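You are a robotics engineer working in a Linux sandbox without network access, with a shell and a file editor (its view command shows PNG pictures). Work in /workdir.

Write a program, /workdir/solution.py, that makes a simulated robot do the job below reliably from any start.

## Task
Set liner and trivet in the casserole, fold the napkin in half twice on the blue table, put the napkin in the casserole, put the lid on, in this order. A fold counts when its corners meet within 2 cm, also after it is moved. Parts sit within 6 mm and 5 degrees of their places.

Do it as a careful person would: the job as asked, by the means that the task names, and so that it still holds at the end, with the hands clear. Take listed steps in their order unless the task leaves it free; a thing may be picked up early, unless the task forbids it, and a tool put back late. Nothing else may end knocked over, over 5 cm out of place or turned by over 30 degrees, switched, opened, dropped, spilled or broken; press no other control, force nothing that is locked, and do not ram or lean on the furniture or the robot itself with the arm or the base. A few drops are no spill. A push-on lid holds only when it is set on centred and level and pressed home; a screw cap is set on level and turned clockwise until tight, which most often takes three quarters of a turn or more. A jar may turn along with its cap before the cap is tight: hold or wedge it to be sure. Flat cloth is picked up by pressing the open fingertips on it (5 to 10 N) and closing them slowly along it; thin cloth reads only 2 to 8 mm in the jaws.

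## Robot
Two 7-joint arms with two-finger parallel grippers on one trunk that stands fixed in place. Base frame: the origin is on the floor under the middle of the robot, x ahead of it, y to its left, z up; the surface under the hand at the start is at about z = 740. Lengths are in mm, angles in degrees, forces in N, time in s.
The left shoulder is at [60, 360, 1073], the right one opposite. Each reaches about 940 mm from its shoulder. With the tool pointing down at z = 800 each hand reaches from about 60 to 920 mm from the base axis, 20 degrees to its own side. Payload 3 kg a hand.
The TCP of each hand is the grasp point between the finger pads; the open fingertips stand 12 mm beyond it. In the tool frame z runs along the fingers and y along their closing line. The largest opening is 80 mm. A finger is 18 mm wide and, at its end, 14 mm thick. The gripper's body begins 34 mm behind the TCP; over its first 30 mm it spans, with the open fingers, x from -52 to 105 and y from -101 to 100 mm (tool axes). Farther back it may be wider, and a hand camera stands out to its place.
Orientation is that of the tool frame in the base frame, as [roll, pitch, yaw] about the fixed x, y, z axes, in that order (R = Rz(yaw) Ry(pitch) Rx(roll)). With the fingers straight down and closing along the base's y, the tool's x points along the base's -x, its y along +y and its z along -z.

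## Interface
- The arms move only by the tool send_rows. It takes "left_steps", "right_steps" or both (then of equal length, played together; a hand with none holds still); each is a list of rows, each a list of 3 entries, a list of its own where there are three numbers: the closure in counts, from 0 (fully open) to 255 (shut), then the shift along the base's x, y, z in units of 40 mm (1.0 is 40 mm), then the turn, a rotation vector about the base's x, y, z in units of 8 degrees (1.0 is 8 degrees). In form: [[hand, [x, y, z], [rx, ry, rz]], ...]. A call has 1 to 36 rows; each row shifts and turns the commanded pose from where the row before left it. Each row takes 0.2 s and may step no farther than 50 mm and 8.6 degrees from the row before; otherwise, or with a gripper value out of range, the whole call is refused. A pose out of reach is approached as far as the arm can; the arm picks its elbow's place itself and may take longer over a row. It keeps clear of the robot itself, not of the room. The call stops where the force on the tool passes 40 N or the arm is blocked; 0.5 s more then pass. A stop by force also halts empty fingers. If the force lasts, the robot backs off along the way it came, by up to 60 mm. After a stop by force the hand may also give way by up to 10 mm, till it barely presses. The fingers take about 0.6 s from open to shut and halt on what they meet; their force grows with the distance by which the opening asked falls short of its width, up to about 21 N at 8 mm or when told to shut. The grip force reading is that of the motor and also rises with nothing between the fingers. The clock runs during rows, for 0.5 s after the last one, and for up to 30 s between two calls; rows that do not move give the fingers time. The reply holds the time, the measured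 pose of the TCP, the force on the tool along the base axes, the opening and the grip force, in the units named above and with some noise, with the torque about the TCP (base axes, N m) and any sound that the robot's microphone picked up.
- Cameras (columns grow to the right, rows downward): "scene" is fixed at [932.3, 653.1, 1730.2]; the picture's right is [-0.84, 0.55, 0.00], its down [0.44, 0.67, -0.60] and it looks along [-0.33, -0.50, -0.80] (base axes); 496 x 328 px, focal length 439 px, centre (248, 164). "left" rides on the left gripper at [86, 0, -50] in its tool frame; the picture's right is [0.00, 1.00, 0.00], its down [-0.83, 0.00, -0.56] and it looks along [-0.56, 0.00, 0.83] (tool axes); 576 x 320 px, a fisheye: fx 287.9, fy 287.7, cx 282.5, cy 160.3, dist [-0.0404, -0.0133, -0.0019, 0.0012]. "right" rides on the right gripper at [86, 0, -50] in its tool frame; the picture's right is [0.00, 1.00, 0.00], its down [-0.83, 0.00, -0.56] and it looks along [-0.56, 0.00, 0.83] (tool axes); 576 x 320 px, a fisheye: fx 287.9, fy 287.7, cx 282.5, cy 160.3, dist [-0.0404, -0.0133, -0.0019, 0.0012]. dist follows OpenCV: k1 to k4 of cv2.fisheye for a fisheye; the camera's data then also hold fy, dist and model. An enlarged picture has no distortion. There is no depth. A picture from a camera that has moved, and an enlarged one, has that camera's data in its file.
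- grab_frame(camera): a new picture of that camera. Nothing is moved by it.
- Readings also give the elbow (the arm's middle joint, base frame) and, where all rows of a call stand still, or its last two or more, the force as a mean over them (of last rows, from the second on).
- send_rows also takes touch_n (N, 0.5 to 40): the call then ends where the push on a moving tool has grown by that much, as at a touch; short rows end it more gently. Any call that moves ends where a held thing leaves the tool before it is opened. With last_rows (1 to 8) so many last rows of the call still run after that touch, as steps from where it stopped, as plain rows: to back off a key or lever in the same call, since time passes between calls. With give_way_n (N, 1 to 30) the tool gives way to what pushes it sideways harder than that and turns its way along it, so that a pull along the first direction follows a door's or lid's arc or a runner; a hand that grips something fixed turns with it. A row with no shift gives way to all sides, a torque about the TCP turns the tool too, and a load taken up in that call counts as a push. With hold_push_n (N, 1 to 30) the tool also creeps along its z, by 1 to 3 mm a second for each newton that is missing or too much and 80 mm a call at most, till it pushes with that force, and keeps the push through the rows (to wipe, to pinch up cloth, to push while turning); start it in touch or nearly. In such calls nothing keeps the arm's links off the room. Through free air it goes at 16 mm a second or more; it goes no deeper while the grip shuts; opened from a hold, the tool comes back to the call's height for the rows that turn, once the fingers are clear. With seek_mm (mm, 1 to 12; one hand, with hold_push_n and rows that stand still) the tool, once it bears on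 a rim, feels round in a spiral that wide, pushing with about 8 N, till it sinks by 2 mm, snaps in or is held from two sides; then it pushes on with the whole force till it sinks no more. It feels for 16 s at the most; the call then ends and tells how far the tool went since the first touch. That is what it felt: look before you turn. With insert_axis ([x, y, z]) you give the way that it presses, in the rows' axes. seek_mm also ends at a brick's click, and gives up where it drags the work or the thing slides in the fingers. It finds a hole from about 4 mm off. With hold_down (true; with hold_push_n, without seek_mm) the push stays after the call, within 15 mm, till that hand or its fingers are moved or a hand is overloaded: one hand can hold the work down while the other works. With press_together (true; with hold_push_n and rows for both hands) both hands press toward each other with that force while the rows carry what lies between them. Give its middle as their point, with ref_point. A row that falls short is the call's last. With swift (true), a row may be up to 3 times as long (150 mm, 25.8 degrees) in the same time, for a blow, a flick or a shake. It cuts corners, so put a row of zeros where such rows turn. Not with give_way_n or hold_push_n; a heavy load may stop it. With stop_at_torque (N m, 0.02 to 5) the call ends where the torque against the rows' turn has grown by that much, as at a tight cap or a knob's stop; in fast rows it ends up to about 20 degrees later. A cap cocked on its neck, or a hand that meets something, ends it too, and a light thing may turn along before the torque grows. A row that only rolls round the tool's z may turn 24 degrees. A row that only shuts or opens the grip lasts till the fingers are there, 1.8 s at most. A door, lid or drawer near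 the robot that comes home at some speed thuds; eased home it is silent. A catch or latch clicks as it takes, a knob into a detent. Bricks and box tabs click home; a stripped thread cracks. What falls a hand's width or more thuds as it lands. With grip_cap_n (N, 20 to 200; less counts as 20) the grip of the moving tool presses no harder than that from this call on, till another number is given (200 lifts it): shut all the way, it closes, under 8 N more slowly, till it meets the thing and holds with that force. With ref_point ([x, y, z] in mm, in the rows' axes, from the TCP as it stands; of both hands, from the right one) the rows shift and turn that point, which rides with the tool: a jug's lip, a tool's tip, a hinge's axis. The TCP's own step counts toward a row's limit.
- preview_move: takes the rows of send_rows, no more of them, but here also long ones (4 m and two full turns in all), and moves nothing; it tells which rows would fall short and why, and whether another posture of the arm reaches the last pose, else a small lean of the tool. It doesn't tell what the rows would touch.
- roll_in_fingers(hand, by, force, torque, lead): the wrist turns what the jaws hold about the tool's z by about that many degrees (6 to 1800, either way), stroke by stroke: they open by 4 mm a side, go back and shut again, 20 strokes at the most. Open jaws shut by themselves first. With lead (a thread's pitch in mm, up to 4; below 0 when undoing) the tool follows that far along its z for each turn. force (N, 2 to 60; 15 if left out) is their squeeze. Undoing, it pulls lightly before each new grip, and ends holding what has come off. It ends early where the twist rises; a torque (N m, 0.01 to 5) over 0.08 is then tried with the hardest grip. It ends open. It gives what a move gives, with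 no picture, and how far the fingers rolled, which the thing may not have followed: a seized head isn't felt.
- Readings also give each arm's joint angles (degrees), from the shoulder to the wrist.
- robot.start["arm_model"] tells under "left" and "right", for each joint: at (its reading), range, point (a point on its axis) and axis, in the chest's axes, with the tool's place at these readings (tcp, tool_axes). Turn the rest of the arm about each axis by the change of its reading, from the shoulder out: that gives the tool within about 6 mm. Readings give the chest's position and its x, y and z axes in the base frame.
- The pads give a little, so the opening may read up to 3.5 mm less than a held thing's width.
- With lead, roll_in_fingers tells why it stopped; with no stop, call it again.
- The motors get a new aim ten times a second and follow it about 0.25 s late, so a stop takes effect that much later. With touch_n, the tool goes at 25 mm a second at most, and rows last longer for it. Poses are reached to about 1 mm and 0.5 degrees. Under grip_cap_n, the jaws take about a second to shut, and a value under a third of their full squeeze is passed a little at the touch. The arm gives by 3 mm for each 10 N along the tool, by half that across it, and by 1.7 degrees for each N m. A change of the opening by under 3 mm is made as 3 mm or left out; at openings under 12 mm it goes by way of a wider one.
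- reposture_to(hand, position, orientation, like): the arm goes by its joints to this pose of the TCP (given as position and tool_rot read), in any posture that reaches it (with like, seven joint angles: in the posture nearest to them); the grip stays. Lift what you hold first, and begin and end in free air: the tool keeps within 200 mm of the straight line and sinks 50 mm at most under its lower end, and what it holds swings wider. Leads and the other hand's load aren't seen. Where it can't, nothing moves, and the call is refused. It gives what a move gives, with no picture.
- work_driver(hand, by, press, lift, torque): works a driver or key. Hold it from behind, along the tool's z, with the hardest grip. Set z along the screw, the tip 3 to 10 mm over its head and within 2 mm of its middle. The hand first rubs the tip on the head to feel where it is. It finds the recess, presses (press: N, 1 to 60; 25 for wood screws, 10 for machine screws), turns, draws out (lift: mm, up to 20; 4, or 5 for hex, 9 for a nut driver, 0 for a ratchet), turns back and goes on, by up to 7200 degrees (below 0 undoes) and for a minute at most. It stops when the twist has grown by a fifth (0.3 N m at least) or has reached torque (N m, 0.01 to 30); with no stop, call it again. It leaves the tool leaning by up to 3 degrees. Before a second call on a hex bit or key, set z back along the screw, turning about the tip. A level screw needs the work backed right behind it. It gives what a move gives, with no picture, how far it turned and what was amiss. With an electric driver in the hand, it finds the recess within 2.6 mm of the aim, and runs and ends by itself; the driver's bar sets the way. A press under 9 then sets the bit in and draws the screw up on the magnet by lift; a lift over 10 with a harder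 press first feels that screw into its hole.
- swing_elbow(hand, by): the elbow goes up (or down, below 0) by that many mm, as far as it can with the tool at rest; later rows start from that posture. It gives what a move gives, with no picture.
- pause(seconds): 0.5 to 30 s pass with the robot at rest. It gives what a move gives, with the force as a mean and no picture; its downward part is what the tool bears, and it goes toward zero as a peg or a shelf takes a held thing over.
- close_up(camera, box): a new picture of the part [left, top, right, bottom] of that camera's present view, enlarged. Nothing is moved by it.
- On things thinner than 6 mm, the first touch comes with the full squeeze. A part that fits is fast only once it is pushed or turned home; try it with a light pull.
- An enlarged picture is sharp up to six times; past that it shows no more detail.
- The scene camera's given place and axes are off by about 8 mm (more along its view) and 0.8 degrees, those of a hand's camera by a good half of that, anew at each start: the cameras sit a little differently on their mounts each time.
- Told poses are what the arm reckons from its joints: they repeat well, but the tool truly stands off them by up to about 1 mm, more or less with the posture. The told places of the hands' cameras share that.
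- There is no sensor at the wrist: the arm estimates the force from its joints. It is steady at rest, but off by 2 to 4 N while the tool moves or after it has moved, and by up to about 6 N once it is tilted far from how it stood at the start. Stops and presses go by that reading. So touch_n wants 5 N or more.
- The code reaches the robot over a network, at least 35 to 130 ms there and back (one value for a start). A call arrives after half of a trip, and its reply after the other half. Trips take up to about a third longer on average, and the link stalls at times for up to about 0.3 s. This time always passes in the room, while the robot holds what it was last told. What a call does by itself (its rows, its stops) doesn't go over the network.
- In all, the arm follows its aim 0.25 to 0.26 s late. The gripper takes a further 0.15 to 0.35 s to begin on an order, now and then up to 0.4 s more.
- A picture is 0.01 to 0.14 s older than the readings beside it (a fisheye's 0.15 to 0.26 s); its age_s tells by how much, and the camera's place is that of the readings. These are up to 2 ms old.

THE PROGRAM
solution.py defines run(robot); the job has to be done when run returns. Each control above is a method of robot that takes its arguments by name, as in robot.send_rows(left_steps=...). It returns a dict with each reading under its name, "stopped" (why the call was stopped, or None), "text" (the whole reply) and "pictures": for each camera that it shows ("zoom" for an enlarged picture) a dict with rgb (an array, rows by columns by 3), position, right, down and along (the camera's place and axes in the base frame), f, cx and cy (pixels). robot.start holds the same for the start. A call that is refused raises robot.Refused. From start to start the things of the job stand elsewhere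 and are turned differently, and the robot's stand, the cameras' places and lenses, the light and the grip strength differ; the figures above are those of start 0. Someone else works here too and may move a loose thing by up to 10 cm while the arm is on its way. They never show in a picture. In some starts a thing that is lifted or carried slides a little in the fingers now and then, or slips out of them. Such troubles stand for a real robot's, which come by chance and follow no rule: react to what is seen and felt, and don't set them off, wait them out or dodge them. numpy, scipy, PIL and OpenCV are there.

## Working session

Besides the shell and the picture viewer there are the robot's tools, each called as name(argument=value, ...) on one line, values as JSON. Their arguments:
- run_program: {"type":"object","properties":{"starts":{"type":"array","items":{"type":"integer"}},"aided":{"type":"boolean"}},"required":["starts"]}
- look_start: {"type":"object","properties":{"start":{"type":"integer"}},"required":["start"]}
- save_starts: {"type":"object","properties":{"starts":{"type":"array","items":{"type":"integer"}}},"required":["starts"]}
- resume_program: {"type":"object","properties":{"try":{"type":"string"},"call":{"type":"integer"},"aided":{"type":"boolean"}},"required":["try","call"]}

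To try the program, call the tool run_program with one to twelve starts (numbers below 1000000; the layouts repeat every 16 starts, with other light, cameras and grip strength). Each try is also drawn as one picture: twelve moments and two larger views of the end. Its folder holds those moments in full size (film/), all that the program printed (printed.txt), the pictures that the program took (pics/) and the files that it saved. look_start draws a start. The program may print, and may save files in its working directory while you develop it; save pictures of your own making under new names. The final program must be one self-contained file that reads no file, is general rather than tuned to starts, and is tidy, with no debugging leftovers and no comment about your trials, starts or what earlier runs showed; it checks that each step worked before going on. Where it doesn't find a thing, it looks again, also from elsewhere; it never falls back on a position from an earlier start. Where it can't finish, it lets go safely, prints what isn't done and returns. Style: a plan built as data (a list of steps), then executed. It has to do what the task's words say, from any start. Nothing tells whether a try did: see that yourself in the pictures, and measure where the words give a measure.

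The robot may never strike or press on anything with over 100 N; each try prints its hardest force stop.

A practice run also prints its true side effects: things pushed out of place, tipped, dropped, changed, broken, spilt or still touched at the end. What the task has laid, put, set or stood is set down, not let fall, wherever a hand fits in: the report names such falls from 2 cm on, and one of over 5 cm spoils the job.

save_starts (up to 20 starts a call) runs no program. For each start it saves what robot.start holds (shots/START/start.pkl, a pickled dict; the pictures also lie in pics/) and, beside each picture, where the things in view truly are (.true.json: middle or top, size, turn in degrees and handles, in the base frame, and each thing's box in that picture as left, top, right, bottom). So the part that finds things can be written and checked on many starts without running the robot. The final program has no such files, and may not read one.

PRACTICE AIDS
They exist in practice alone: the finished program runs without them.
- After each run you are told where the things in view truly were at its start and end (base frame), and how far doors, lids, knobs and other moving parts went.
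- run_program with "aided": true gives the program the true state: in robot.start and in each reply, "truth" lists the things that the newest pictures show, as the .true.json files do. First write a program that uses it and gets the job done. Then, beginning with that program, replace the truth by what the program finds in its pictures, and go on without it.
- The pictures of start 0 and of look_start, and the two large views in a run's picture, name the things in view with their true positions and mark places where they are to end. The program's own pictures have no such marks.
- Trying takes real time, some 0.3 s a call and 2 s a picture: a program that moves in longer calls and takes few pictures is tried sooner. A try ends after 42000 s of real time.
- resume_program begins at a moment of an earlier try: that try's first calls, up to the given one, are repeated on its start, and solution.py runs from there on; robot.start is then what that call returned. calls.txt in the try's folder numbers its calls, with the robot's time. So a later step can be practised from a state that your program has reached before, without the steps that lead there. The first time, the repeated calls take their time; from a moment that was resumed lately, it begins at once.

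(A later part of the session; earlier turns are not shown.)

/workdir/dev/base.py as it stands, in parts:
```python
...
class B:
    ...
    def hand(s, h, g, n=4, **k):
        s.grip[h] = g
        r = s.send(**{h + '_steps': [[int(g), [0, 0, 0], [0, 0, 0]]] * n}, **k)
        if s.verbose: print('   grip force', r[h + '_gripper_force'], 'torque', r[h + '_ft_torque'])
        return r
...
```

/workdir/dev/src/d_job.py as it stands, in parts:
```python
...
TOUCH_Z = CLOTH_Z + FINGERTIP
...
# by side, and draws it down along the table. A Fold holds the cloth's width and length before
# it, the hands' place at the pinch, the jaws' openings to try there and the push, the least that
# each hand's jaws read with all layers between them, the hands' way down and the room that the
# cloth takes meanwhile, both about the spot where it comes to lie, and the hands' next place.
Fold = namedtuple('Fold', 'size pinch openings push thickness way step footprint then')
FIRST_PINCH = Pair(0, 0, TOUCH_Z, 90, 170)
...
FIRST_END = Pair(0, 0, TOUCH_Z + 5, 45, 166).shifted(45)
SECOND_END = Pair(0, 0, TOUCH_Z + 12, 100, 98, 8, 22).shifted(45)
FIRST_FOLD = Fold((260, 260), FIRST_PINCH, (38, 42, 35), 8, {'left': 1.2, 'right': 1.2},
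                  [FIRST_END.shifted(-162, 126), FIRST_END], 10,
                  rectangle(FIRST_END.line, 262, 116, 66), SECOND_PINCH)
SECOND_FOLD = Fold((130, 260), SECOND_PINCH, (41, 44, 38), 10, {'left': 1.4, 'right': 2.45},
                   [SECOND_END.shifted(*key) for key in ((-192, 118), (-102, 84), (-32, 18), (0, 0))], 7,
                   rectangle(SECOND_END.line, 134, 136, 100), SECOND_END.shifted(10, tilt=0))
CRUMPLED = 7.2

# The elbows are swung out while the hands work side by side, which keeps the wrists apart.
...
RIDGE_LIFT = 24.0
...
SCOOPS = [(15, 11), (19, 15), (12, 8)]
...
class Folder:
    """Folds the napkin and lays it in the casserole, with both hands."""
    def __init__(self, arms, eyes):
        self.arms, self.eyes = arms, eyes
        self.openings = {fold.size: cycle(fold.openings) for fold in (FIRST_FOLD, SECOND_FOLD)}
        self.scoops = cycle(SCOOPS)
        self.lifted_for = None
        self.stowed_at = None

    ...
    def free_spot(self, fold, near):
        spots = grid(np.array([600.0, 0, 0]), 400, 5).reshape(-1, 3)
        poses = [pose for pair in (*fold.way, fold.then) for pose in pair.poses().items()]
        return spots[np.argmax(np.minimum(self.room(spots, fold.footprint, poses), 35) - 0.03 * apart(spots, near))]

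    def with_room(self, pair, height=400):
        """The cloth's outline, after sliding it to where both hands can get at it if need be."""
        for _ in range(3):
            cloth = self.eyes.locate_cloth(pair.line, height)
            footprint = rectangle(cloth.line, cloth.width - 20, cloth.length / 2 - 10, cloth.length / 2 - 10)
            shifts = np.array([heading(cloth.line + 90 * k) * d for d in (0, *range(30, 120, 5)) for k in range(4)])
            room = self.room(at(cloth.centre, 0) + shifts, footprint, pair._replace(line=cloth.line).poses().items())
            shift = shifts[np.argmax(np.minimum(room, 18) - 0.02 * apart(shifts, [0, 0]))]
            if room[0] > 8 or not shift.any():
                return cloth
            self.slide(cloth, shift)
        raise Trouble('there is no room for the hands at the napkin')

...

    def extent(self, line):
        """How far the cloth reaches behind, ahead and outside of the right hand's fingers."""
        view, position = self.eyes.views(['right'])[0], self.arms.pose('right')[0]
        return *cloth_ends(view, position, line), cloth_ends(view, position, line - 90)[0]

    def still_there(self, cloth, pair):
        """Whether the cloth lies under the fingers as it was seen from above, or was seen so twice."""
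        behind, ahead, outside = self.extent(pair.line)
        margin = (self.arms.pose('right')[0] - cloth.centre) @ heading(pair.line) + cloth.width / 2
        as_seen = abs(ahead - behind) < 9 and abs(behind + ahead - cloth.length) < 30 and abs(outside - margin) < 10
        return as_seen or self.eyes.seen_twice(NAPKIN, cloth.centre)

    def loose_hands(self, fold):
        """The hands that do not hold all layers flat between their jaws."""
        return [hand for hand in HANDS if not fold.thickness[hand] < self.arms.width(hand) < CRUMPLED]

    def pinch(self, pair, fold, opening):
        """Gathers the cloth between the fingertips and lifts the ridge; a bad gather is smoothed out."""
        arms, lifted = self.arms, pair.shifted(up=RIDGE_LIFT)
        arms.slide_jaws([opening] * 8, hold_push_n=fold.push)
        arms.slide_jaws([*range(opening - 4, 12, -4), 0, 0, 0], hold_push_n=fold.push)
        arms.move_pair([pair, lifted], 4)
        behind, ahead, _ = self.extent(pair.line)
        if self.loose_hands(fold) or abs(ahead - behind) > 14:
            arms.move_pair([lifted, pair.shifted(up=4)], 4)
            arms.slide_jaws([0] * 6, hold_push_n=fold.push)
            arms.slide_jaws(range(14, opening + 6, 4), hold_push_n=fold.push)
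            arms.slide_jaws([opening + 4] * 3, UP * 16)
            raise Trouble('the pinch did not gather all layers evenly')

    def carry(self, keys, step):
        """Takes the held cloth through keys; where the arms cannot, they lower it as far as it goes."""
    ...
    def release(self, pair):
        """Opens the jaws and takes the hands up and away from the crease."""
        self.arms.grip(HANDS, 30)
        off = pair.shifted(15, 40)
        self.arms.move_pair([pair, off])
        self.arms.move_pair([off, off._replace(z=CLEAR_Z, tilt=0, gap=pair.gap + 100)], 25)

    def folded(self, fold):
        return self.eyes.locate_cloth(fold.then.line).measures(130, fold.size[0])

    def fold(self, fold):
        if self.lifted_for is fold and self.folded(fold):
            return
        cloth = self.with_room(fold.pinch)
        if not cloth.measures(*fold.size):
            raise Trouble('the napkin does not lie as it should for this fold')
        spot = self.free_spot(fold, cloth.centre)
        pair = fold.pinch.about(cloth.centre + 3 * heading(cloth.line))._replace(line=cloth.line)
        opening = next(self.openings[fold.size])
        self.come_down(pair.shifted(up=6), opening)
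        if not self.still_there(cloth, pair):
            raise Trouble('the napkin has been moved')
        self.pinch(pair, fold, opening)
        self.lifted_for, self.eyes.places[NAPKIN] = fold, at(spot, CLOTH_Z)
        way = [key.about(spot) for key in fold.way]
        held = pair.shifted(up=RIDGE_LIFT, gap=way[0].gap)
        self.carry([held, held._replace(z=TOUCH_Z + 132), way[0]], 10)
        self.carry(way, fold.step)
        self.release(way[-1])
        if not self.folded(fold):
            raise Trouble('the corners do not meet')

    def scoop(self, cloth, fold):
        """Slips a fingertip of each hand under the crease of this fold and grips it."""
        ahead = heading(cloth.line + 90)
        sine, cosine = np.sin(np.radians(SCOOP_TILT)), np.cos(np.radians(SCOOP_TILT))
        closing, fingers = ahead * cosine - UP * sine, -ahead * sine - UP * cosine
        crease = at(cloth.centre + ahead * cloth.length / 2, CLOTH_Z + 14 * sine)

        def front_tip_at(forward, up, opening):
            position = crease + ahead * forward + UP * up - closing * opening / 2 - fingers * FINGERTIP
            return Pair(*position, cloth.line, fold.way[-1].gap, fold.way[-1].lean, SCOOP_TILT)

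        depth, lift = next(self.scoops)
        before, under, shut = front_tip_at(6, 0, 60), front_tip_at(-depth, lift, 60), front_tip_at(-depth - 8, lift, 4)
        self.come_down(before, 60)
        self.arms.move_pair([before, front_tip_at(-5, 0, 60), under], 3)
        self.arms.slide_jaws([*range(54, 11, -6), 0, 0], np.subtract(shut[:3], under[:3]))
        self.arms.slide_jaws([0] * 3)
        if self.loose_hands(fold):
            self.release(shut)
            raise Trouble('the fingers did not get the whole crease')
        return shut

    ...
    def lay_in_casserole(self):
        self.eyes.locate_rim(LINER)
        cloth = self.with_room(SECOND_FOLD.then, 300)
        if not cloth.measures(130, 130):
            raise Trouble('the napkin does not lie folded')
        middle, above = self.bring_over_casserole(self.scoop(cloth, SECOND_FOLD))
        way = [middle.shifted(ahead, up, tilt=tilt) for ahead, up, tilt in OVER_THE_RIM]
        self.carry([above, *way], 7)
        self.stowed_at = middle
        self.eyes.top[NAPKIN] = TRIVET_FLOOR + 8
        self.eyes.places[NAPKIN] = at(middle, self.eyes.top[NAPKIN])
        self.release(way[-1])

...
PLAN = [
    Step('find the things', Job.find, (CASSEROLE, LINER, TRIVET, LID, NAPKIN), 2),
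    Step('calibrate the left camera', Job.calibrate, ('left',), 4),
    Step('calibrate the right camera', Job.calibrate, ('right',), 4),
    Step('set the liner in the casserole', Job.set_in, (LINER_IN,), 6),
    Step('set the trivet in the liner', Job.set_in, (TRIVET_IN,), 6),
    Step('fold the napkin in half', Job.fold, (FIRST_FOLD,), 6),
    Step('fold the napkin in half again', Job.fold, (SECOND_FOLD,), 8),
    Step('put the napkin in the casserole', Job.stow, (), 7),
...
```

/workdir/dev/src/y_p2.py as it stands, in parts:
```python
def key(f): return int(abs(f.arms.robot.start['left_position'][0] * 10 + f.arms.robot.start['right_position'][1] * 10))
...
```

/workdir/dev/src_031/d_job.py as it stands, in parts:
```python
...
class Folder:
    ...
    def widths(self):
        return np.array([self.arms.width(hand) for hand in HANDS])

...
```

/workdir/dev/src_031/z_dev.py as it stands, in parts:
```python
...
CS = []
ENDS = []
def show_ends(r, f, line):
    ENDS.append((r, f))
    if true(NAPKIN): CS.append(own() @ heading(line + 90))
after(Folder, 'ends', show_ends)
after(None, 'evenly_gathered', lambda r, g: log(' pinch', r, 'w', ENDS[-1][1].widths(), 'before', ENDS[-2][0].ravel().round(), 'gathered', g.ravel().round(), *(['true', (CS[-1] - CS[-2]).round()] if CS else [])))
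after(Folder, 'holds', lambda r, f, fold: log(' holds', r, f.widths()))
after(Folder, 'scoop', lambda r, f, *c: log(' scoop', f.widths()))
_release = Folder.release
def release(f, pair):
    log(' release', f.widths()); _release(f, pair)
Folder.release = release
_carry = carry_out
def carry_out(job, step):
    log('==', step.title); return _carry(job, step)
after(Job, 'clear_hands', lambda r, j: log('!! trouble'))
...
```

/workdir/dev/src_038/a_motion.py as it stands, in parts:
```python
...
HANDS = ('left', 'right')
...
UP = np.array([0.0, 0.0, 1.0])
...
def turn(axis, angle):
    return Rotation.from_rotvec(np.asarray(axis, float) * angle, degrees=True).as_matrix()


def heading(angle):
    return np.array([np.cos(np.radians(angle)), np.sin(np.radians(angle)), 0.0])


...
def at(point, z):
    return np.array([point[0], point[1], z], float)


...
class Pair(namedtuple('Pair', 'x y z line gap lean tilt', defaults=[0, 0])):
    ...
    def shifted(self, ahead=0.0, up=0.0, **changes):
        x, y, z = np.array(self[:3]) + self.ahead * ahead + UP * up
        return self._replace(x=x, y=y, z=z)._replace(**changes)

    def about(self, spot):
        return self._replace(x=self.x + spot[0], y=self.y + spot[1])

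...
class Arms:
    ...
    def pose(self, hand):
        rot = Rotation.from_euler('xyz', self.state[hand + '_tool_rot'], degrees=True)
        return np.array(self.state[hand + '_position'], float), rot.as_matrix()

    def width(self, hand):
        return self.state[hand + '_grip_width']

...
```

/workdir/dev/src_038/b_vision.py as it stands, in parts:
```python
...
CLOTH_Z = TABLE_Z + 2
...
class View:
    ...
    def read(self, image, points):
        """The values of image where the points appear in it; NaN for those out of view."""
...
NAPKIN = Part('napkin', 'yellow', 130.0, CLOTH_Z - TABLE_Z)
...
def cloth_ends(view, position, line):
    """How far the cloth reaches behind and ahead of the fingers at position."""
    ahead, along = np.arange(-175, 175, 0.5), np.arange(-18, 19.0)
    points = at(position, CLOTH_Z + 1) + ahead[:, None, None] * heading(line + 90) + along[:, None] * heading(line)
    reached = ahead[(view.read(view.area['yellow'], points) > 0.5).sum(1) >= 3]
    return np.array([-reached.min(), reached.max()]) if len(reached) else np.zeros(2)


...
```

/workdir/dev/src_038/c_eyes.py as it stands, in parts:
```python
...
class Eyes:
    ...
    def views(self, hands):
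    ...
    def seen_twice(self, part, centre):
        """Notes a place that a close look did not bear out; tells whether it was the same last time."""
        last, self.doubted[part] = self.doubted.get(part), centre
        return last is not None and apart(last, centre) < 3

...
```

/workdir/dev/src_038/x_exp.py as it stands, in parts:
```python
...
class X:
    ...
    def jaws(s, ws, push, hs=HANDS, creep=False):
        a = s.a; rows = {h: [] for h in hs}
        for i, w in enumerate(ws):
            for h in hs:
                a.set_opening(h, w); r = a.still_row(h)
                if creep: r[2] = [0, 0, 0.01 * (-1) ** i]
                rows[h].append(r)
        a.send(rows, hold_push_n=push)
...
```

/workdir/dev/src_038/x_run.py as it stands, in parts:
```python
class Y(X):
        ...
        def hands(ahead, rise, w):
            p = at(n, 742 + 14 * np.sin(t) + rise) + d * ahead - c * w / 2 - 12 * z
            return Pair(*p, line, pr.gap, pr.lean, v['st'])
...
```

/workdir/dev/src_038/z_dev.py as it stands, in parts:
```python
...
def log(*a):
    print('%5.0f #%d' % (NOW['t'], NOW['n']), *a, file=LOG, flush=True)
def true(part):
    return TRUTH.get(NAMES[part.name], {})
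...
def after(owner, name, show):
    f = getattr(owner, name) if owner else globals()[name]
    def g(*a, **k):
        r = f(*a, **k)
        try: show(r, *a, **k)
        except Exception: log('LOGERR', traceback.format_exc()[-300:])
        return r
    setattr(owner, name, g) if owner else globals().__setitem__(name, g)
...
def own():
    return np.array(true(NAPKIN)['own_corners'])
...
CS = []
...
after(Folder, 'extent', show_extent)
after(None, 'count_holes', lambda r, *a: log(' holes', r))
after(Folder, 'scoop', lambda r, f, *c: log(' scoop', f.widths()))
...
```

```bash
cd /workdir/dev && cp -r src src_040 && python3 - <<'EOF'
p='src/d_job.py'
s=open(p).read()
def rep(a,b):
    global s
    assert s.count(a)==1,(s.count(a),a)
    s=s.replace(a,b)
rep('''# it, the hands' place at the pinch, the jaws' openings to try there and the push, the least that
# each hand's jaws read with all layers between them, the hands' way down and the room that the
# cloth takes meanwhile, both about the spot where it comes to lie, and the hands' next place.
Fold = namedtuple('Fold', 'size pinch openings push thickness way step footprint then')''',
'''# it, the hands' place at the pinch, how far ahead of the middle line they aim, the jaws' openings
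# to try there and the push, the least that each hand's jaws read with all layers between them,
# the hands' way down and the room that the cloth takes meanwhile, both about the spot where it
# comes to lie, and the hands' next place.
Fold = namedtuple('Fold', 'size pinch aim openings push thickness way step footprint then')''')
rep("FIRST_PINCH, (38, 42, 35), 8,","FIRST_PINCH, 1, (38, 42, 35), 8,")
rep("SECOND_PINCH, (41, 44, 38), 10, {'left': 1.4, 'right': 2.45},","SECOND_PINCH, -3, (41, 44, 38), 10, {'left': 1.4, 'right': 2.1},")
rep("CRUMPLED = 7.2\n","FOUR_LAYERS = {'left': 1.4, 'right': 2.45}\nCRUMPLED = 7.2\n")
rep('''        self.scoops = cycle(SCOOPS)
''','''        self.aims = {fold.size: fold.aim for fold in (FIRST_FOLD, SECOND_FOLD)}
        self.scoops = cycle(SCOOPS)
        self.squarings_left = 0
''')
rep('''    def extent(self, line):
        """How far the cloth reaches behind, ahead and outside of the right hand's fingers."""
        view, position = self.eyes.views(['right'])[0], self.arms.pose('right')[0]
        return *cloth_ends(view, position, line), cloth_ends(view, position, line - 90)[0]

    def still_there(self, cloth, pair):
        """Whether the cloth lies under the fingers as it was seen from above, or was seen so twice."""
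        behind, ahead, outside = self.extent(pair.line)
        margin = (self.arms.pose('right')[0] - cloth.centre) @ heading(pair.line) + cloth.width / 2
        as_seen = abs(ahead - behind) < 9 and abs(behind + ahead - cloth.length) < 30 and abs(outside - margin) < 10
        return as_seen or self.eyes.seen_twice(NAPKIN, cloth.centre)

    def loose_hands(self, fold):
        """The hands that do not hold all layers flat between their jaws."""
        return [hand for hand in HANDS if not fold.thickness[hand] < self.arms.width(hand) < CRUMPLED]
''','''    def still_there(self, cloth):
        """Whether the cloth lies under the fingers as it was seen from above, or was seen so twice."""
        view, position = self.eyes.views(['right'])[0], self.arms.pose('right')[0]
        behind, ahead = cloth_ends(view, position, cloth.line)
        outside, _ = cloth_ends(view, position, cloth.line - 90)
        along, forward, _ = (position - cloth.centre) @ turn(UP, cloth.line)
        as_seen = (abs(ahead - behind + 2 * forward) < 9 and abs(behind + ahead - cloth.length) < 30
                   and abs(outside - along - cloth.width / 2) < 10)
        return as_seen or self.eyes.seen_twice(NAPKIN, cloth.centre)

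    def holds(self, thickness):
        """Whether both hands have all layers flat between their jaws."""
        return all(thickness[hand] < self.arms.width(hand) < CRUMPLED for hand in HANDS)

    def unevenness(self, line):
        """How much longer the cloth is ahead of the fingers than behind them, at the worse hand."""
        ends = [cloth_ends(view, self.arms.pose(hand)[0], line) for hand, view in zip(HANDS, self.eyes.views(HANDS))]
        return max((ahead - behind for behind, ahead in ends), key=abs)
''')
rep('''        behind, ahead, _ = self.extent(pair.line)
        if self.loose_hands(fold) or abs(ahead - behind) > 14:
''','''        uneven = self.unevenness(pair.line)
        if not self.holds(fold.thickness) or abs(uneven) > 14:
            self.aims[fold.size] += 2.5 * np.sign(uneven) * (abs(uneven) > 14)
            self.squarings_left = 3 * (fold is SECOND_FOLD)
''')
rep('''    def fold(self, fold):
        if self.lifted_for is fold and self.folded(fold):
            return
''','''    def lay_down(self, lift, fold, spot):
        """Lifts the held crease through the Pairs of lift and draws the hanging cloth down at spot."""
        way = [key.about(spot) for key in fold.way]
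        self.eyes.places[NAPKIN] = at(spot, CLOTH_Z)
        self.carry([*lift, way[0]], 10)
        self.carry(way, fold.step)
        self.release(way[-1])

    def square_up(self):
        """Lets the once folded cloth hang from its crease and lays it down anew, its halves flush again."""
        cloth = self.with_room(FIRST_END)
        spot = self.free_spot(FIRST_FOLD, cloth.centre)
        pair = self.scoop(cloth, FIRST_END, FIRST_FOLD.thickness)
        self.lay_down([pair, pair.shifted(-10, 20), pair.shifted(-70, tilt=0, z=TOUCH_Z + 136)], FIRST_FOLD, spot)

    def fold(self, fold):
        if self.lifted_for is fold and self.folded(fold):
            return
        if self.squarings_left:
            self.squarings_left -= 1
            self.square_up()
            self.squarings_left = 0
''')
rep('''._replace(line=cloth.line)
        opening = next(''','''._replace(line=cloth.line)
        pair, opening = pair.shifted(self.aims[fold.size]), next(''')
rep("self.still_there(cloth, pair)","self.still_there(cloth)")
rep('''        self.lifted_for, self.eyes.places[NAPKIN] = fold, at(spot, CLOTH_Z)
        way = [key.about(spot) for key in fold.way]
        held = pair.shifted(up=RIDGE_LIFT, gap=way[0].gap)
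        self.carry([held, held._replace(z=TOUCH_Z + 132), way[0]], 10)
        self.carry(way, fold.step)
        self.release(way[-1])
''','''        self.lifted_for = fold
        held = pair.shifted(up=RIDGE_LIFT, gap=fold.way[0].gap)
        self.lay_down([held, held._replace(z=TOUCH_Z + 132)], fold, spot)
''')
rep('''    def scoop(self, cloth, fold):
        """Slips a fingertip of each hand under the crease of this fold and grips it."""''','''    def scoop(self, cloth, hands, thickness):
        """Slips a fingertip of each hand under the cloth's crease and grips it, with the gap and lean of hands."""''')
rep("fold.way[-1].gap, fold.way[-1].lean,","hands.gap, hands.lean,")
rep("        if self.loose_hands(fold):\n","        if not self.holds(thickness):\n")
rep("self.scoop(cloth, SECOND_FOLD))","self.scoop(cloth, SECOND_END, FOUR_LAYERS))")
rep("Job.fold, (SECOND_FOLD,), 8)","Job.fold, (SECOND_FOLD,), 10)")
open(p,'w').write(s)

p='src/z_dev.py'
s=open(p).read()
a=s.index('CS = []'); b=s.index("after(None, 'count_holes'")
s=s[:a]+'''CS = []
ENDS = []
after(None, 'cloth_ends', lambda r, *a: ENDS.append(r))
def show_still(r, f, cloth):
    if true(NAPKIN): CS[:] = [own()]
    log(' extent', np.round([*ENDS[-2], ENDS[-1][0]]).astype(int), 'w', f.widths(), r)
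after(Folder, 'still_there', show_still)
def show_uneven(r, f, line):
    o = ['drawn']
    if true(NAPKIN) and CS:
        e = heading(line + 90); C0 = CS[0]; d = (C0 - own()) @ e * np.sign((C0 - C0.mean(0)) @ e)
        o = ['drawn', d.round().astype(int)[[0, 1, 3, 2]]]
    log(' extent', np.round([*ENDS[-2], *ENDS[-1]]).astype(int), 'w', f.widths(), *o)
after(Folder, 'unevenness', show_uneven)
'''+s[b:]
open(p,'w').write(s)
EOF
cat > src/y_stress2.py <<'EOF'

END = FIRST_END.shifted(up=7, tilt=22)
STRESS = FIRST_FOLD._replace(way=[END.shifted(-162, 122), END])
PLAN[5] = PLAN[5]._replace(arguments=(STRESS,))
_init = Folder.__init__
def init(f, *a):
    _init(f, *a); f.aims[SECOND_FOLD.size] = 0
Folder.__init__ = init
_sq = Folder.square_up
def sq(f):
    log(' variant square'); _sq(f); f.aims[SECOND_FOLD.size] = SECOND_FOLD.aim
Folder.square_up = sq
EOF
grep -n "pair, opening = " -B2 -A2 src/d_job.py; ./build.sh dev y_stress2.py; tail -60 /workdir/runs/037_start126/log.txt | grep -v posture | cut -c1-220 | head -50
```

```text
379-        spot = self.free_spot(fold, cloth.centre)
380-        pair = fold.pinch.about(cloth.centre + 3 * heading(cloth.line))._replace(line=cloth.line)
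381:        pair, opening = pair.shifted(self.aims[fold.size]), next(self.openings[fold.size])
382-        self.come_down(pair.shifted(up=6), opening)
383-        if not self.still_there(cloth):
1306 /workdir/solution.py
  971 #666 survey liner [-72. 824.]
  975 #669  rim liner  None su 0.12
 1024 #702 survey liner [-72. 824.]
 1027 #705  rim liner  None su 0.11
 1076 #738 survey liner [-72. 824.]
 1079 #741  rim liner  None su 0.09
 1128 #774 survey liner [-70. 822.]
 1132 #777  rim liner  None su 0.16
 1132 #777 !! trouble
 1137 #779 end
```

run_program(starts=[128,129,130,131,132,133,134,135,136,137,138,139], aided=true)

```text
start 128: the program ran to its end; ended at 721 s after 371 calls; force stops 0; side effects: none; picture: runs/041_start128/film.png
truly, at the start (base frame, mm): casserole middle [498.0, -149.0, 768.0], turned -96.0 degrees; steel liner middle [669.0, -461.0, 767.0], turned -122.0 degrees; steel trivet middle [554.0, 423.0, 750.0], turned 29.0 degrees; napkin middle [500.0, 133.0, 741.0], its own corners [[367.0, 257.0, 741.0], [380.0, -2.0, 742.0], [632.0, 8.0, 743.0], [626.0, 267.0, 742.0]], 100% lying open; blue table top [700.0, 0.0, 740.0], turned -90.0 degrees; casserole top [498.0, -149.0, 756.0], turned -96.0 degrees; casserole lid middle [856.0, 51.0, 763.0], turned -134.0 degrees
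truly, at the end (base frame, mm): casserole middle [497.0, -149.0, 768.0], turned -96.0 degrees; steel liner middle [499.0, -148.0, 775.0], turned -125.0 degrees; steel trivet middle [500.0, -147.0, 762.0], turned 28.0 degrees; napkin middle [512.0, 180.0, 742.0], its own corners [[648.0, 214.0, 741.0], [450.0, 52.0, 741.0], [456.0, 51.0, 742.0], [649.0, 216.0, 743.0]], 51% lying open; blue table top [700.0, 0.0, 740.0], turned -90.0 degrees; casserole top [497.0, -149.0, 756.0], turned -96.0 degrees; casserole lid middle [856.0, 51.0, 763.0], turned -134.0 degrees
fold the napkin in half again: the pinch did not gather all layers evenly
fold the napkin in half again: the fingers did not get the whole crease
fold the napkin in half again: the fingers did not get the whole crease
fold the napkin in half again: the fingers did not get the whole crease
fold the napkin in half again: the pinch did not gather all layers evenly
fold the napkin in half again: the fingers did not get the whole crease
fold the napkin in half again: the fingers did not get the whole crease
fold the napkin in half again: the fingers did not get the whole crease
fold the napkin in half again: the pinch did not gather all layers evenly
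fold the napkin in half again: the fingers did not get the whole crease
Not done: fold the napkin in half again; put the napkin in the casserole; put the lid on

start 129: the program ran to its end; ended at 635 s after 333 calls; force stops 0; side effects: none; picture: runs/041_start129/film.png
truly, at the start (base frame, mm): casserole middle [540.0, -216.0, 768.0], turned -106.0 degrees; steel liner middle [477.0, -517.0, 767.0], turned -87.0 degrees; steel trivet middle [647.0, 397.0, 750.0], turned 77.0 degrees; napkin middle [520.0, 88.0, 741.0], its own corners [[384.0, 208.0, 741.0], [405.0, -50.0, 743.0], [656.0, -33.0, 743.0], [642.0, 225.0, 742.0]], 100% lying open; blue table top [700.0, -50.0, 740.0], turned -90.0 degrees; casserole top [540.0, -216.0, 756.0], turned -106.0 degrees; casserole lid middle [857.0, 0.0, 763.0], turned 103.0 degrees
truly, at the end (base frame, mm): casserole middle [539.0, -216.0, 768.0], turned -106.0 degrees; steel liner middle [539.0, -216.0, 775.0], turned -85.0 degrees; steel trivet middle [539.0, -215.0, 762.0], turned 79.0 degrees; blue table top [700.0, -50.0, 740.0], turned -90.0 degrees; casserole lid middle [541.0, -217.0, 817.0], turned 103.0 degrees
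fold the napkin in half again: the pinch did not gather all layers evenly
fold the napkin in half again: the fingers did not get the whole crease
fold the napkin in half again: the fingers did not get the whole crease
fold the napkin in half again: the fingers did not get the whole crease
Done.

start 130: the program ran to its end; ended at 493 s after 271 calls; force stops 0; side effects: none; picture: runs/041_start130/film.png
truly, at the start (base frame, mm): casserole middle [496.0, -159.0, 768.0], turned -91.0 degrees; steel liner middle [523.0, -466.0, 767.0], turned -34.0 degrees; steel trivet middle [578.0, 430.0, 750.0], turned -170.0 degrees; napkin middle [520.0, 138.0, 741.0], its own corners [[384.0, 258.0, 741.0], [405.0, 0.0, 743.0], [656.0, 17.0, 743.0], [642.0, 275.0, 742.0]], 100% lying open; blue table top [700.0, 0.0, 740.0], turned -90.0 degrees; casserole top [496.0, -159.0, 756.0], turned -91.0 degrees; casserole lid middle [844.0, 65.0, 763.0], turned 87.0 degrees
truly, at the end (base frame, mm): casserole middle [495.0, -160.0, 768.0], turned -91.0 degrees; steel liner middle [493.0, -159.0, 775.0], turned -39.0 degrees; blue table top [700.0, 0.0, 740.0], turned -90.0 degrees; casserole lid middle [494.0, -158.0, 817.0], turned 87.0 degrees
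Done.

start 131: the program ran to its end; ended at 488 s after 264 calls; force stops 0; side effects: none; picture: runs/041_start131/film.png
truly, at the start (base frame, mm): casserole middle [482.0, -195.0, 768.0], turned -89.0 degrees; steel liner middle [469.0, -516.0, 767.0], turned 132.0 degrees; steel trivet middle [603.0, 375.0, 750.0], turned 15.0 degrees; napkin middle [520.0, 88.0, 741.0], its own corners [[384.0, 208.0, 741.0], [405.0, -50.0, 743.0], [656.0, -33.0, 743.0], [642.0, 225.0, 742.0]], 100% lying open; blue table top [700.0, -50.0, 740.0], turned -90.0 degrees; casserole top [482.0, -195.0, 756.0], turned -89.0 degrees; casserole lid middle [850.0, -39.0, 763.0], turned 21.0 degrees
truly, at the end (base frame, mm): casserole middle [482.0, -195.0, 768.0], turned -90.0 degrees; steel liner middle [481.0, -195.0, 775.0], turned 129.0 degrees; steel trivet middle [481.0, -194.0, 762.0], turned 15.0 degrees; blue table top [700.0, -50.0, 740.0], turned -90.0 degrees; casserole lid middle [481.0, -196.0, 817.0], turned 21.0 degrees
Done.

start 132: the program ran to its end; ended at 705 s after 363 calls; force stops 0; side effects: none; picture: runs/041_start132/film.png
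truly, at the start (base frame, mm): casserole middle [492.0, -195.0, 768.0], turned -94.0 degrees; steel liner middle [550.0, -504.0, 767.0], turned 64.0 degrees; steel trivet middle [501.0, 405.0, 750.0], turned -61.0 degrees; napkin middle [520.0, 88.0, 741.0], its own corners [[384.0, 208.0, 741.0], [405.0, -50.0, 743.0], [656.0, -33.0, 743.0], [642.0, 225.0, 742.0]], 100% lying open; blue table top [700.0, -50.0, 740.0], turned -90.0 degrees; casserole top [492.0, -195.0, 756.0], turned -94.0 degrees; casserole lid middle [867.0, 42.0, 763.0], turned 65.0 degrees
truly, at the end (base frame, mm): casserole middle [491.0, -194.0, 768.0], turned -93.0 degrees; blue table top [700.0, -50.0, 740.0], turned -90.0 degrees; casserole lid middle [490.0, -191.0, 817.0], turned 65.0 degrees
set the liner in the casserole: stopped in row 5 (right hand): the held thing left the tool; the commanded pose is now the measured one
fold the napkin in half again: the pinch did not gather all layers evenly
fold the napkin in half again: the fingers did not get the whole crease
put the lid on: stopped in row 5 (left hand): the held thing left the tool; the commanded pose is now the measured one
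Done.

start 133: the program ran to its end; ended at 923 s after 461 calls; force stops 0; side effects: none; picture: runs/041_start133/film.png
truly, at the start (base frame, mm): casserole middle [504.0, -243.0, 768.0], turned 90.0 degrees; steel liner middle [544.0, -521.0, 767.0], turned -9.0 degrees; steel trivet middle [438.0, 422.0, 750.0], turned -20.0 degrees; napkin middle [520.0, 88.0, 741.0], its own corners [[384.0, 208.0, 741.0], [405.0, -50.0, 743.0], [656.0, -33.0, 743.0], [642.0, 225.0, 742.0]], 100% lying open; blue table top [700.0, -50.0, 740.0], turned -90.0 degrees; casserole top [504.0, -243.0, 756.0], turned 90.0 degrees; casserole lid middle [821.0, 22.0, 763.0], turned -107.0 degrees
truly, at the end (base frame, mm): casserole middle [503.0, -243.0, 768.0], turned 90.0 degrees; steel liner middle [503.0, -243.0, 775.0], turned -8.0 degrees; steel trivet middle [503.0, -243.0, 762.0], turned -23.0 degrees; napkin middle [497.0, -242.0, 759.0], its own corners [[529.0, -325.0, 758.0], [556.0, -306.0, 759.0], [527.0, -318.0, 757.0], [529.0, -324.0, 760.0]], 28% lying open; blue table top [700.0, -50.0, 740.0], turned -90.0 degrees; casserole lid middle [504.0, -243.0, 817.0], turned -106.0 degrees
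fold the napkin in half again: the pinch did not gather all layers evenly
fold the napkin in half again: the fingers did not get the whole crease
fold the napkin in half again: the fingers did not get the whole crease
fold the napkin in half again: the fingers did not get the whole crease
fold the napkin in half again: the pinch did not gather all layers evenly
fold the napkin in half again: the fingers did not get the whole crease
fold the napkin in half again: the fingers did not get the whole crease
fold the napkin in half again: the fingers did not get the whole crease
put the napkin in the casserole: the fingers did not get the whole crease
put the napkin in the casserole: the fingers did not get the whole crease
Done.

start 134: the program ran to its end; ended at 521 s after 281 calls; force stops 0; side effects: none; picture: runs/041_start134/film.png
truly, at the start (base frame, mm): casserole middle [582.0, -172.0, 768.0], turned -90.0 degrees; steel liner middle [608.0, -474.0, 767.0], turned -161.0 degrees; steel trivet middle [627.0, 426.0, 750.0], turned 124.0 degrees; napkin middle [520.0, 138.0, 741.0], its own corners [[384.0, 258.0, 741.0], [405.0, 0.0, 743.0], [656.0, 17.0, 743.0], [642.0, 275.0, 742.0]], 100% lying open; blue table top [700.0, 0.0, 740.0], turned -90.0 degrees; casserole top [582.0, -172.0, 756.0], turned -90.0 degrees; casserole lid middle [879.0, 20.0, 763.0], turned -102.0 degrees
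truly, at the end (base frame, mm): casserole middle [580.0, -173.0, 768.0], turned -90.0 degrees; steel liner middle [578.0, -172.0, 775.0], turned -157.0 degrees; steel trivet middle [578.0, -172.0, 762.0], turned 125.0 degrees; napkin middle [576.0, -174.0, 758.0], its own corners [[621.0, -249.0, 760.0], [620.0, -247.0, 758.0], [615.0, -250.0, 757.0], [621.0, -250.0, 762.0]], 27% lying open; blue table top [700.0, 0.0, 740.0], turned -90.0 degrees; casserole lid middle [579.0, -172.0, 817.0], turned -102.0 degrees
Done.

start 135: the program ran to its end; ended at 504 s after 265 calls; force stops 0; side effects: none; picture: runs/041_start135/film.png
truly, at the start (base frame, mm): casserole middle [624.0, -67.0, 768.0], turned -89.0 degrees; steel liner middle [652.0, -337.0, 767.0], turned -5.0 degrees; steel trivet middle [688.0, 542.0, 750.0], turned 50.0 degrees; napkin middle [620.0, 238.0, 741.0], its own corners [[484.0, 358.0, 741.0], [505.0, 100.0, 743.0], [756.0, 117.0, 743.0], [742.0, 375.0, 742.0]], 100% lying open; blue table top [800.0, 100.0, 740.0], turned -90.0 degrees; casserole top [624.0, -67.0, 756.0], turned -89.0 degrees; casserole lid middle [902.0, 143.0, 763.0], turned 88.0 degrees
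truly, at the end (base frame, mm): casserole middle [624.0, -67.0, 768.0], turned -89.0 degrees; steel liner middle [623.0, -66.0, 775.0], turned -8.0 degrees; steel trivet middle [622.0, -64.0, 762.0], turned 53.0 degrees; blue table top [800.0, 100.0, 740.0], turned -90.0 degrees; casserole lid middle [624.0, -65.0, 817.0], turned 88.0 degrees
Done.

start 136: the program ran to its end; ended at 685 s after 348 calls; force stops 0; side effects: none; picture: runs/041_start136/film.png
truly, at the start (base frame, mm): casserole middle [494.0, -245.0, 768.0], turned -91.0 degrees; steel liner middle [493.0, -565.0, 767.0], turned -121.0 degrees; steel trivet middle [643.0, 386.0, 750.0], turned 94.0 degrees; napkin middle [482.0, 34.0, 741.0], its own corners [[349.0, 157.0, 741.0], [363.0, -101.0, 742.0], [615.0, -90.0, 743.0], [607.0, 168.0, 742.0]], 100% lying open; blue table top [700.0, -100.0, 740.0], turned -90.0 degrees; casserole top [494.0, -245.0, 756.0], turned -91.0 degrees; casserole lid middle [822.0, 41.0, 763.0], turned 1.0 degrees
truly, at the end (base frame, mm): casserole middle [494.0, -245.0, 768.0], turned -91.0 degrees; steel liner middle [493.0, -242.0, 775.0], turned -121.0 degrees; steel trivet middle [492.0, -242.0, 762.0], turned 96.0 degrees; napkin middle [489.0, -247.0, 759.0], its own corners [[526.0, -327.0, 759.0], [521.0, -324.0, 758.0], [515.0, -329.0, 757.0], [522.0, -328.0, 761.0]], 27% lying open; blue table top [700.0, -100.0, 740.0], turned -90.0 degrees; casserole lid middle [492.0, -242.0, 817.0], turned 1.0 degrees
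fold the napkin in half again: the pinch did not gather all layers evenly
fold the napkin in half again: the fingers did not get the whole crease
fold the napkin in half again: the fingers did not get the whole crease
fold the napkin in half again: the fingers did not get the whole crease
Done.

start 137: the program ran to its end; ended at 587 s after 315 calls; force stops 0; side effects: none; picture: runs/041_start137/film.png
truly, at the start (base frame, mm): casserole middle [550.0, -176.0, 768.0], turned 177.0 degrees; steel liner middle [523.0, -487.0, 767.0], turned -179.0 degrees; steel trivet middle [671.0, 473.0, 750.0], turned 165.0 degrees; napkin middle [570.0, 138.0, 741.0], its own corners [[434.0, 258.0, 741.0], [455.0, 0.0, 743.0], [706.0, 17.0, 743.0], [692.0, 275.0, 742.0]], 100% lying open; blue table top [750.0, 0.0, 740.0], turned -90.0 degrees; casserole top [550.0, -176.0, 756.0], turned 177.0 degrees; casserole lid middle [912.0, -101.0, 763.0], turned 67.0 degrees
truly, at the end (base frame, mm): casserole middle [549.0, -176.0, 768.0], turned 177.0 degrees; steel liner middle [547.0, -176.0, 775.0], turned -178.0 degrees; steel trivet middle [547.0, -174.0, 762.0], turned 163.0 degrees; blue table top [750.0, 0.0, 740.0], turned -90.0 degrees; casserole lid middle [547.0, -177.0, 817.0], turned 67.0 degrees
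put the lid on: stopped in row 7 (right hand): the held thing left the tool; the commanded pose is now the measured one
Done.

start 138: the program ran to its end; ended at 775 s after 397 calls; force stops 0; side effects: none; picture: runs/041_start138/film.png
truly, at the start (base frame, mm): casserole middle [542.0, -234.0, 768.0], turned -91.0 degrees; steel liner middle [536.0, -524.0, 767.0], turned 17.0 degrees; steel trivet middle [589.0, 376.0, 750.0], turned 124.0 degrees; napkin middle [559.0, 81.0, 741.0], its own corners [[430.0, 209.0, 741.0], [436.0, -50.0, 742.0], [688.0, -47.0, 743.0], [688.0, 211.0, 742.0]], 100% lying open; blue table top [750.0, -50.0, 740.0], turned -90.0 degrees; casserole top [542.0, -234.0, 756.0], turned -91.0 degrees; casserole lid middle [897.0, -172.0, 763.0], turned 137.0 degrees
truly, at the end (base frame, mm): casserole middle [541.0, -234.0, 768.0], turned -91.0 degrees; steel liner middle [542.0, -234.0, 775.0], turned 19.0 degrees; steel trivet middle [542.0, -234.0, 762.0], turned 127.0 degrees; napkin middle [574.0, 100.0, 742.0], its own corners [[705.0, 122.0, 741.0], [501.0, -27.0, 741.0], [538.0, -31.0, 741.0], [707.0, 159.0, 743.0]], 52% lying open; blue table top [750.0, -50.0, 740.0], turned -90.0 degrees; casserole top [541.0, -234.0, 756.0], turned -91.0 degrees; casserole lid middle [897.0, -172.0, 763.0], turned 137.0 degrees
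fold the napkin in half again: the pinch did not gather all layers evenly
fold the napkin in half again: the fingers did not get the whole crease
fold the napkin in half again: the fingers did not get the whole crease
fold the napkin in half again: the fingers did not get the whole crease
fold the napkin in half again: the pinch did not gather all layers evenly
fold the napkin in half again: the fingers did not get the whole crease
fold the napkin in half again: the fingers did not get the whole crease
fold the napkin in half again: the napkin has been moved
fold the napkin in half again: the pinch did not gather all layers evenly
fold the napkin in half again: the fingers did not get the whole crease
Not done: fold the napkin in half again; put the napkin in the casserole; put the lid on

start 139: the program ran to its end; ended at 865 s after 442 calls; force stops 0; side effects: none; picture: runs/041_start139/film.png
truly, at the start (base frame, mm): casserole middle [508.0, -188.0, 768.0], turned -93.0 degrees; steel liner middle [588.0, -511.0, 767.0], turned -61.0 degrees; steel trivet middle [540.0, 359.0, 750.0], turned 6.0 degrees; napkin middle [487.0, 113.0, 741.0], its own corners [[347.0, 229.0, 741.0], [376.0, -29.0, 742.0], [627.0, -3.0, 743.0], [604.0, 254.0, 742.0]], 100% lying open; blue table top [700.0, -50.0, 740.0], turned -90.0 degrees; casserole top [508.0, -188.0, 756.0], turned -93.0 degrees; casserole lid middle [828.0, -72.0, 763.0], turned -113.0 degrees
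truly, at the end (base frame, mm): casserole middle [507.0, -188.0, 768.0], turned -93.0 degrees; steel liner middle [506.0, -189.0, 775.0], turned -63.0 degrees; steel trivet middle [507.0, -187.0, 762.0], turned 7.0 degrees; blue table top [700.0, -50.0, 740.0], turned -90.0 degrees; casserole lid middle [506.0, -189.0, 817.0], turned -114.0 degrees
fold the napkin in half again: the pinch did not gather all layers evenly
fold the napkin in half again: the fingers did not get the whole crease
fold the napkin in half again: the fingers did not get the whole crease
fold the napkin in half again: the fingers did not get the whole crease
fold the napkin in half again: the pinch did not gather all layers evenly
fold the napkin in half again: the fingers did not get the whole crease
fold the napkin in half again: the fingers did not get the whole crease
fold the napkin in half again: the fingers did not get the whole crease
put the lid on: the lid has been moved
Done.
```

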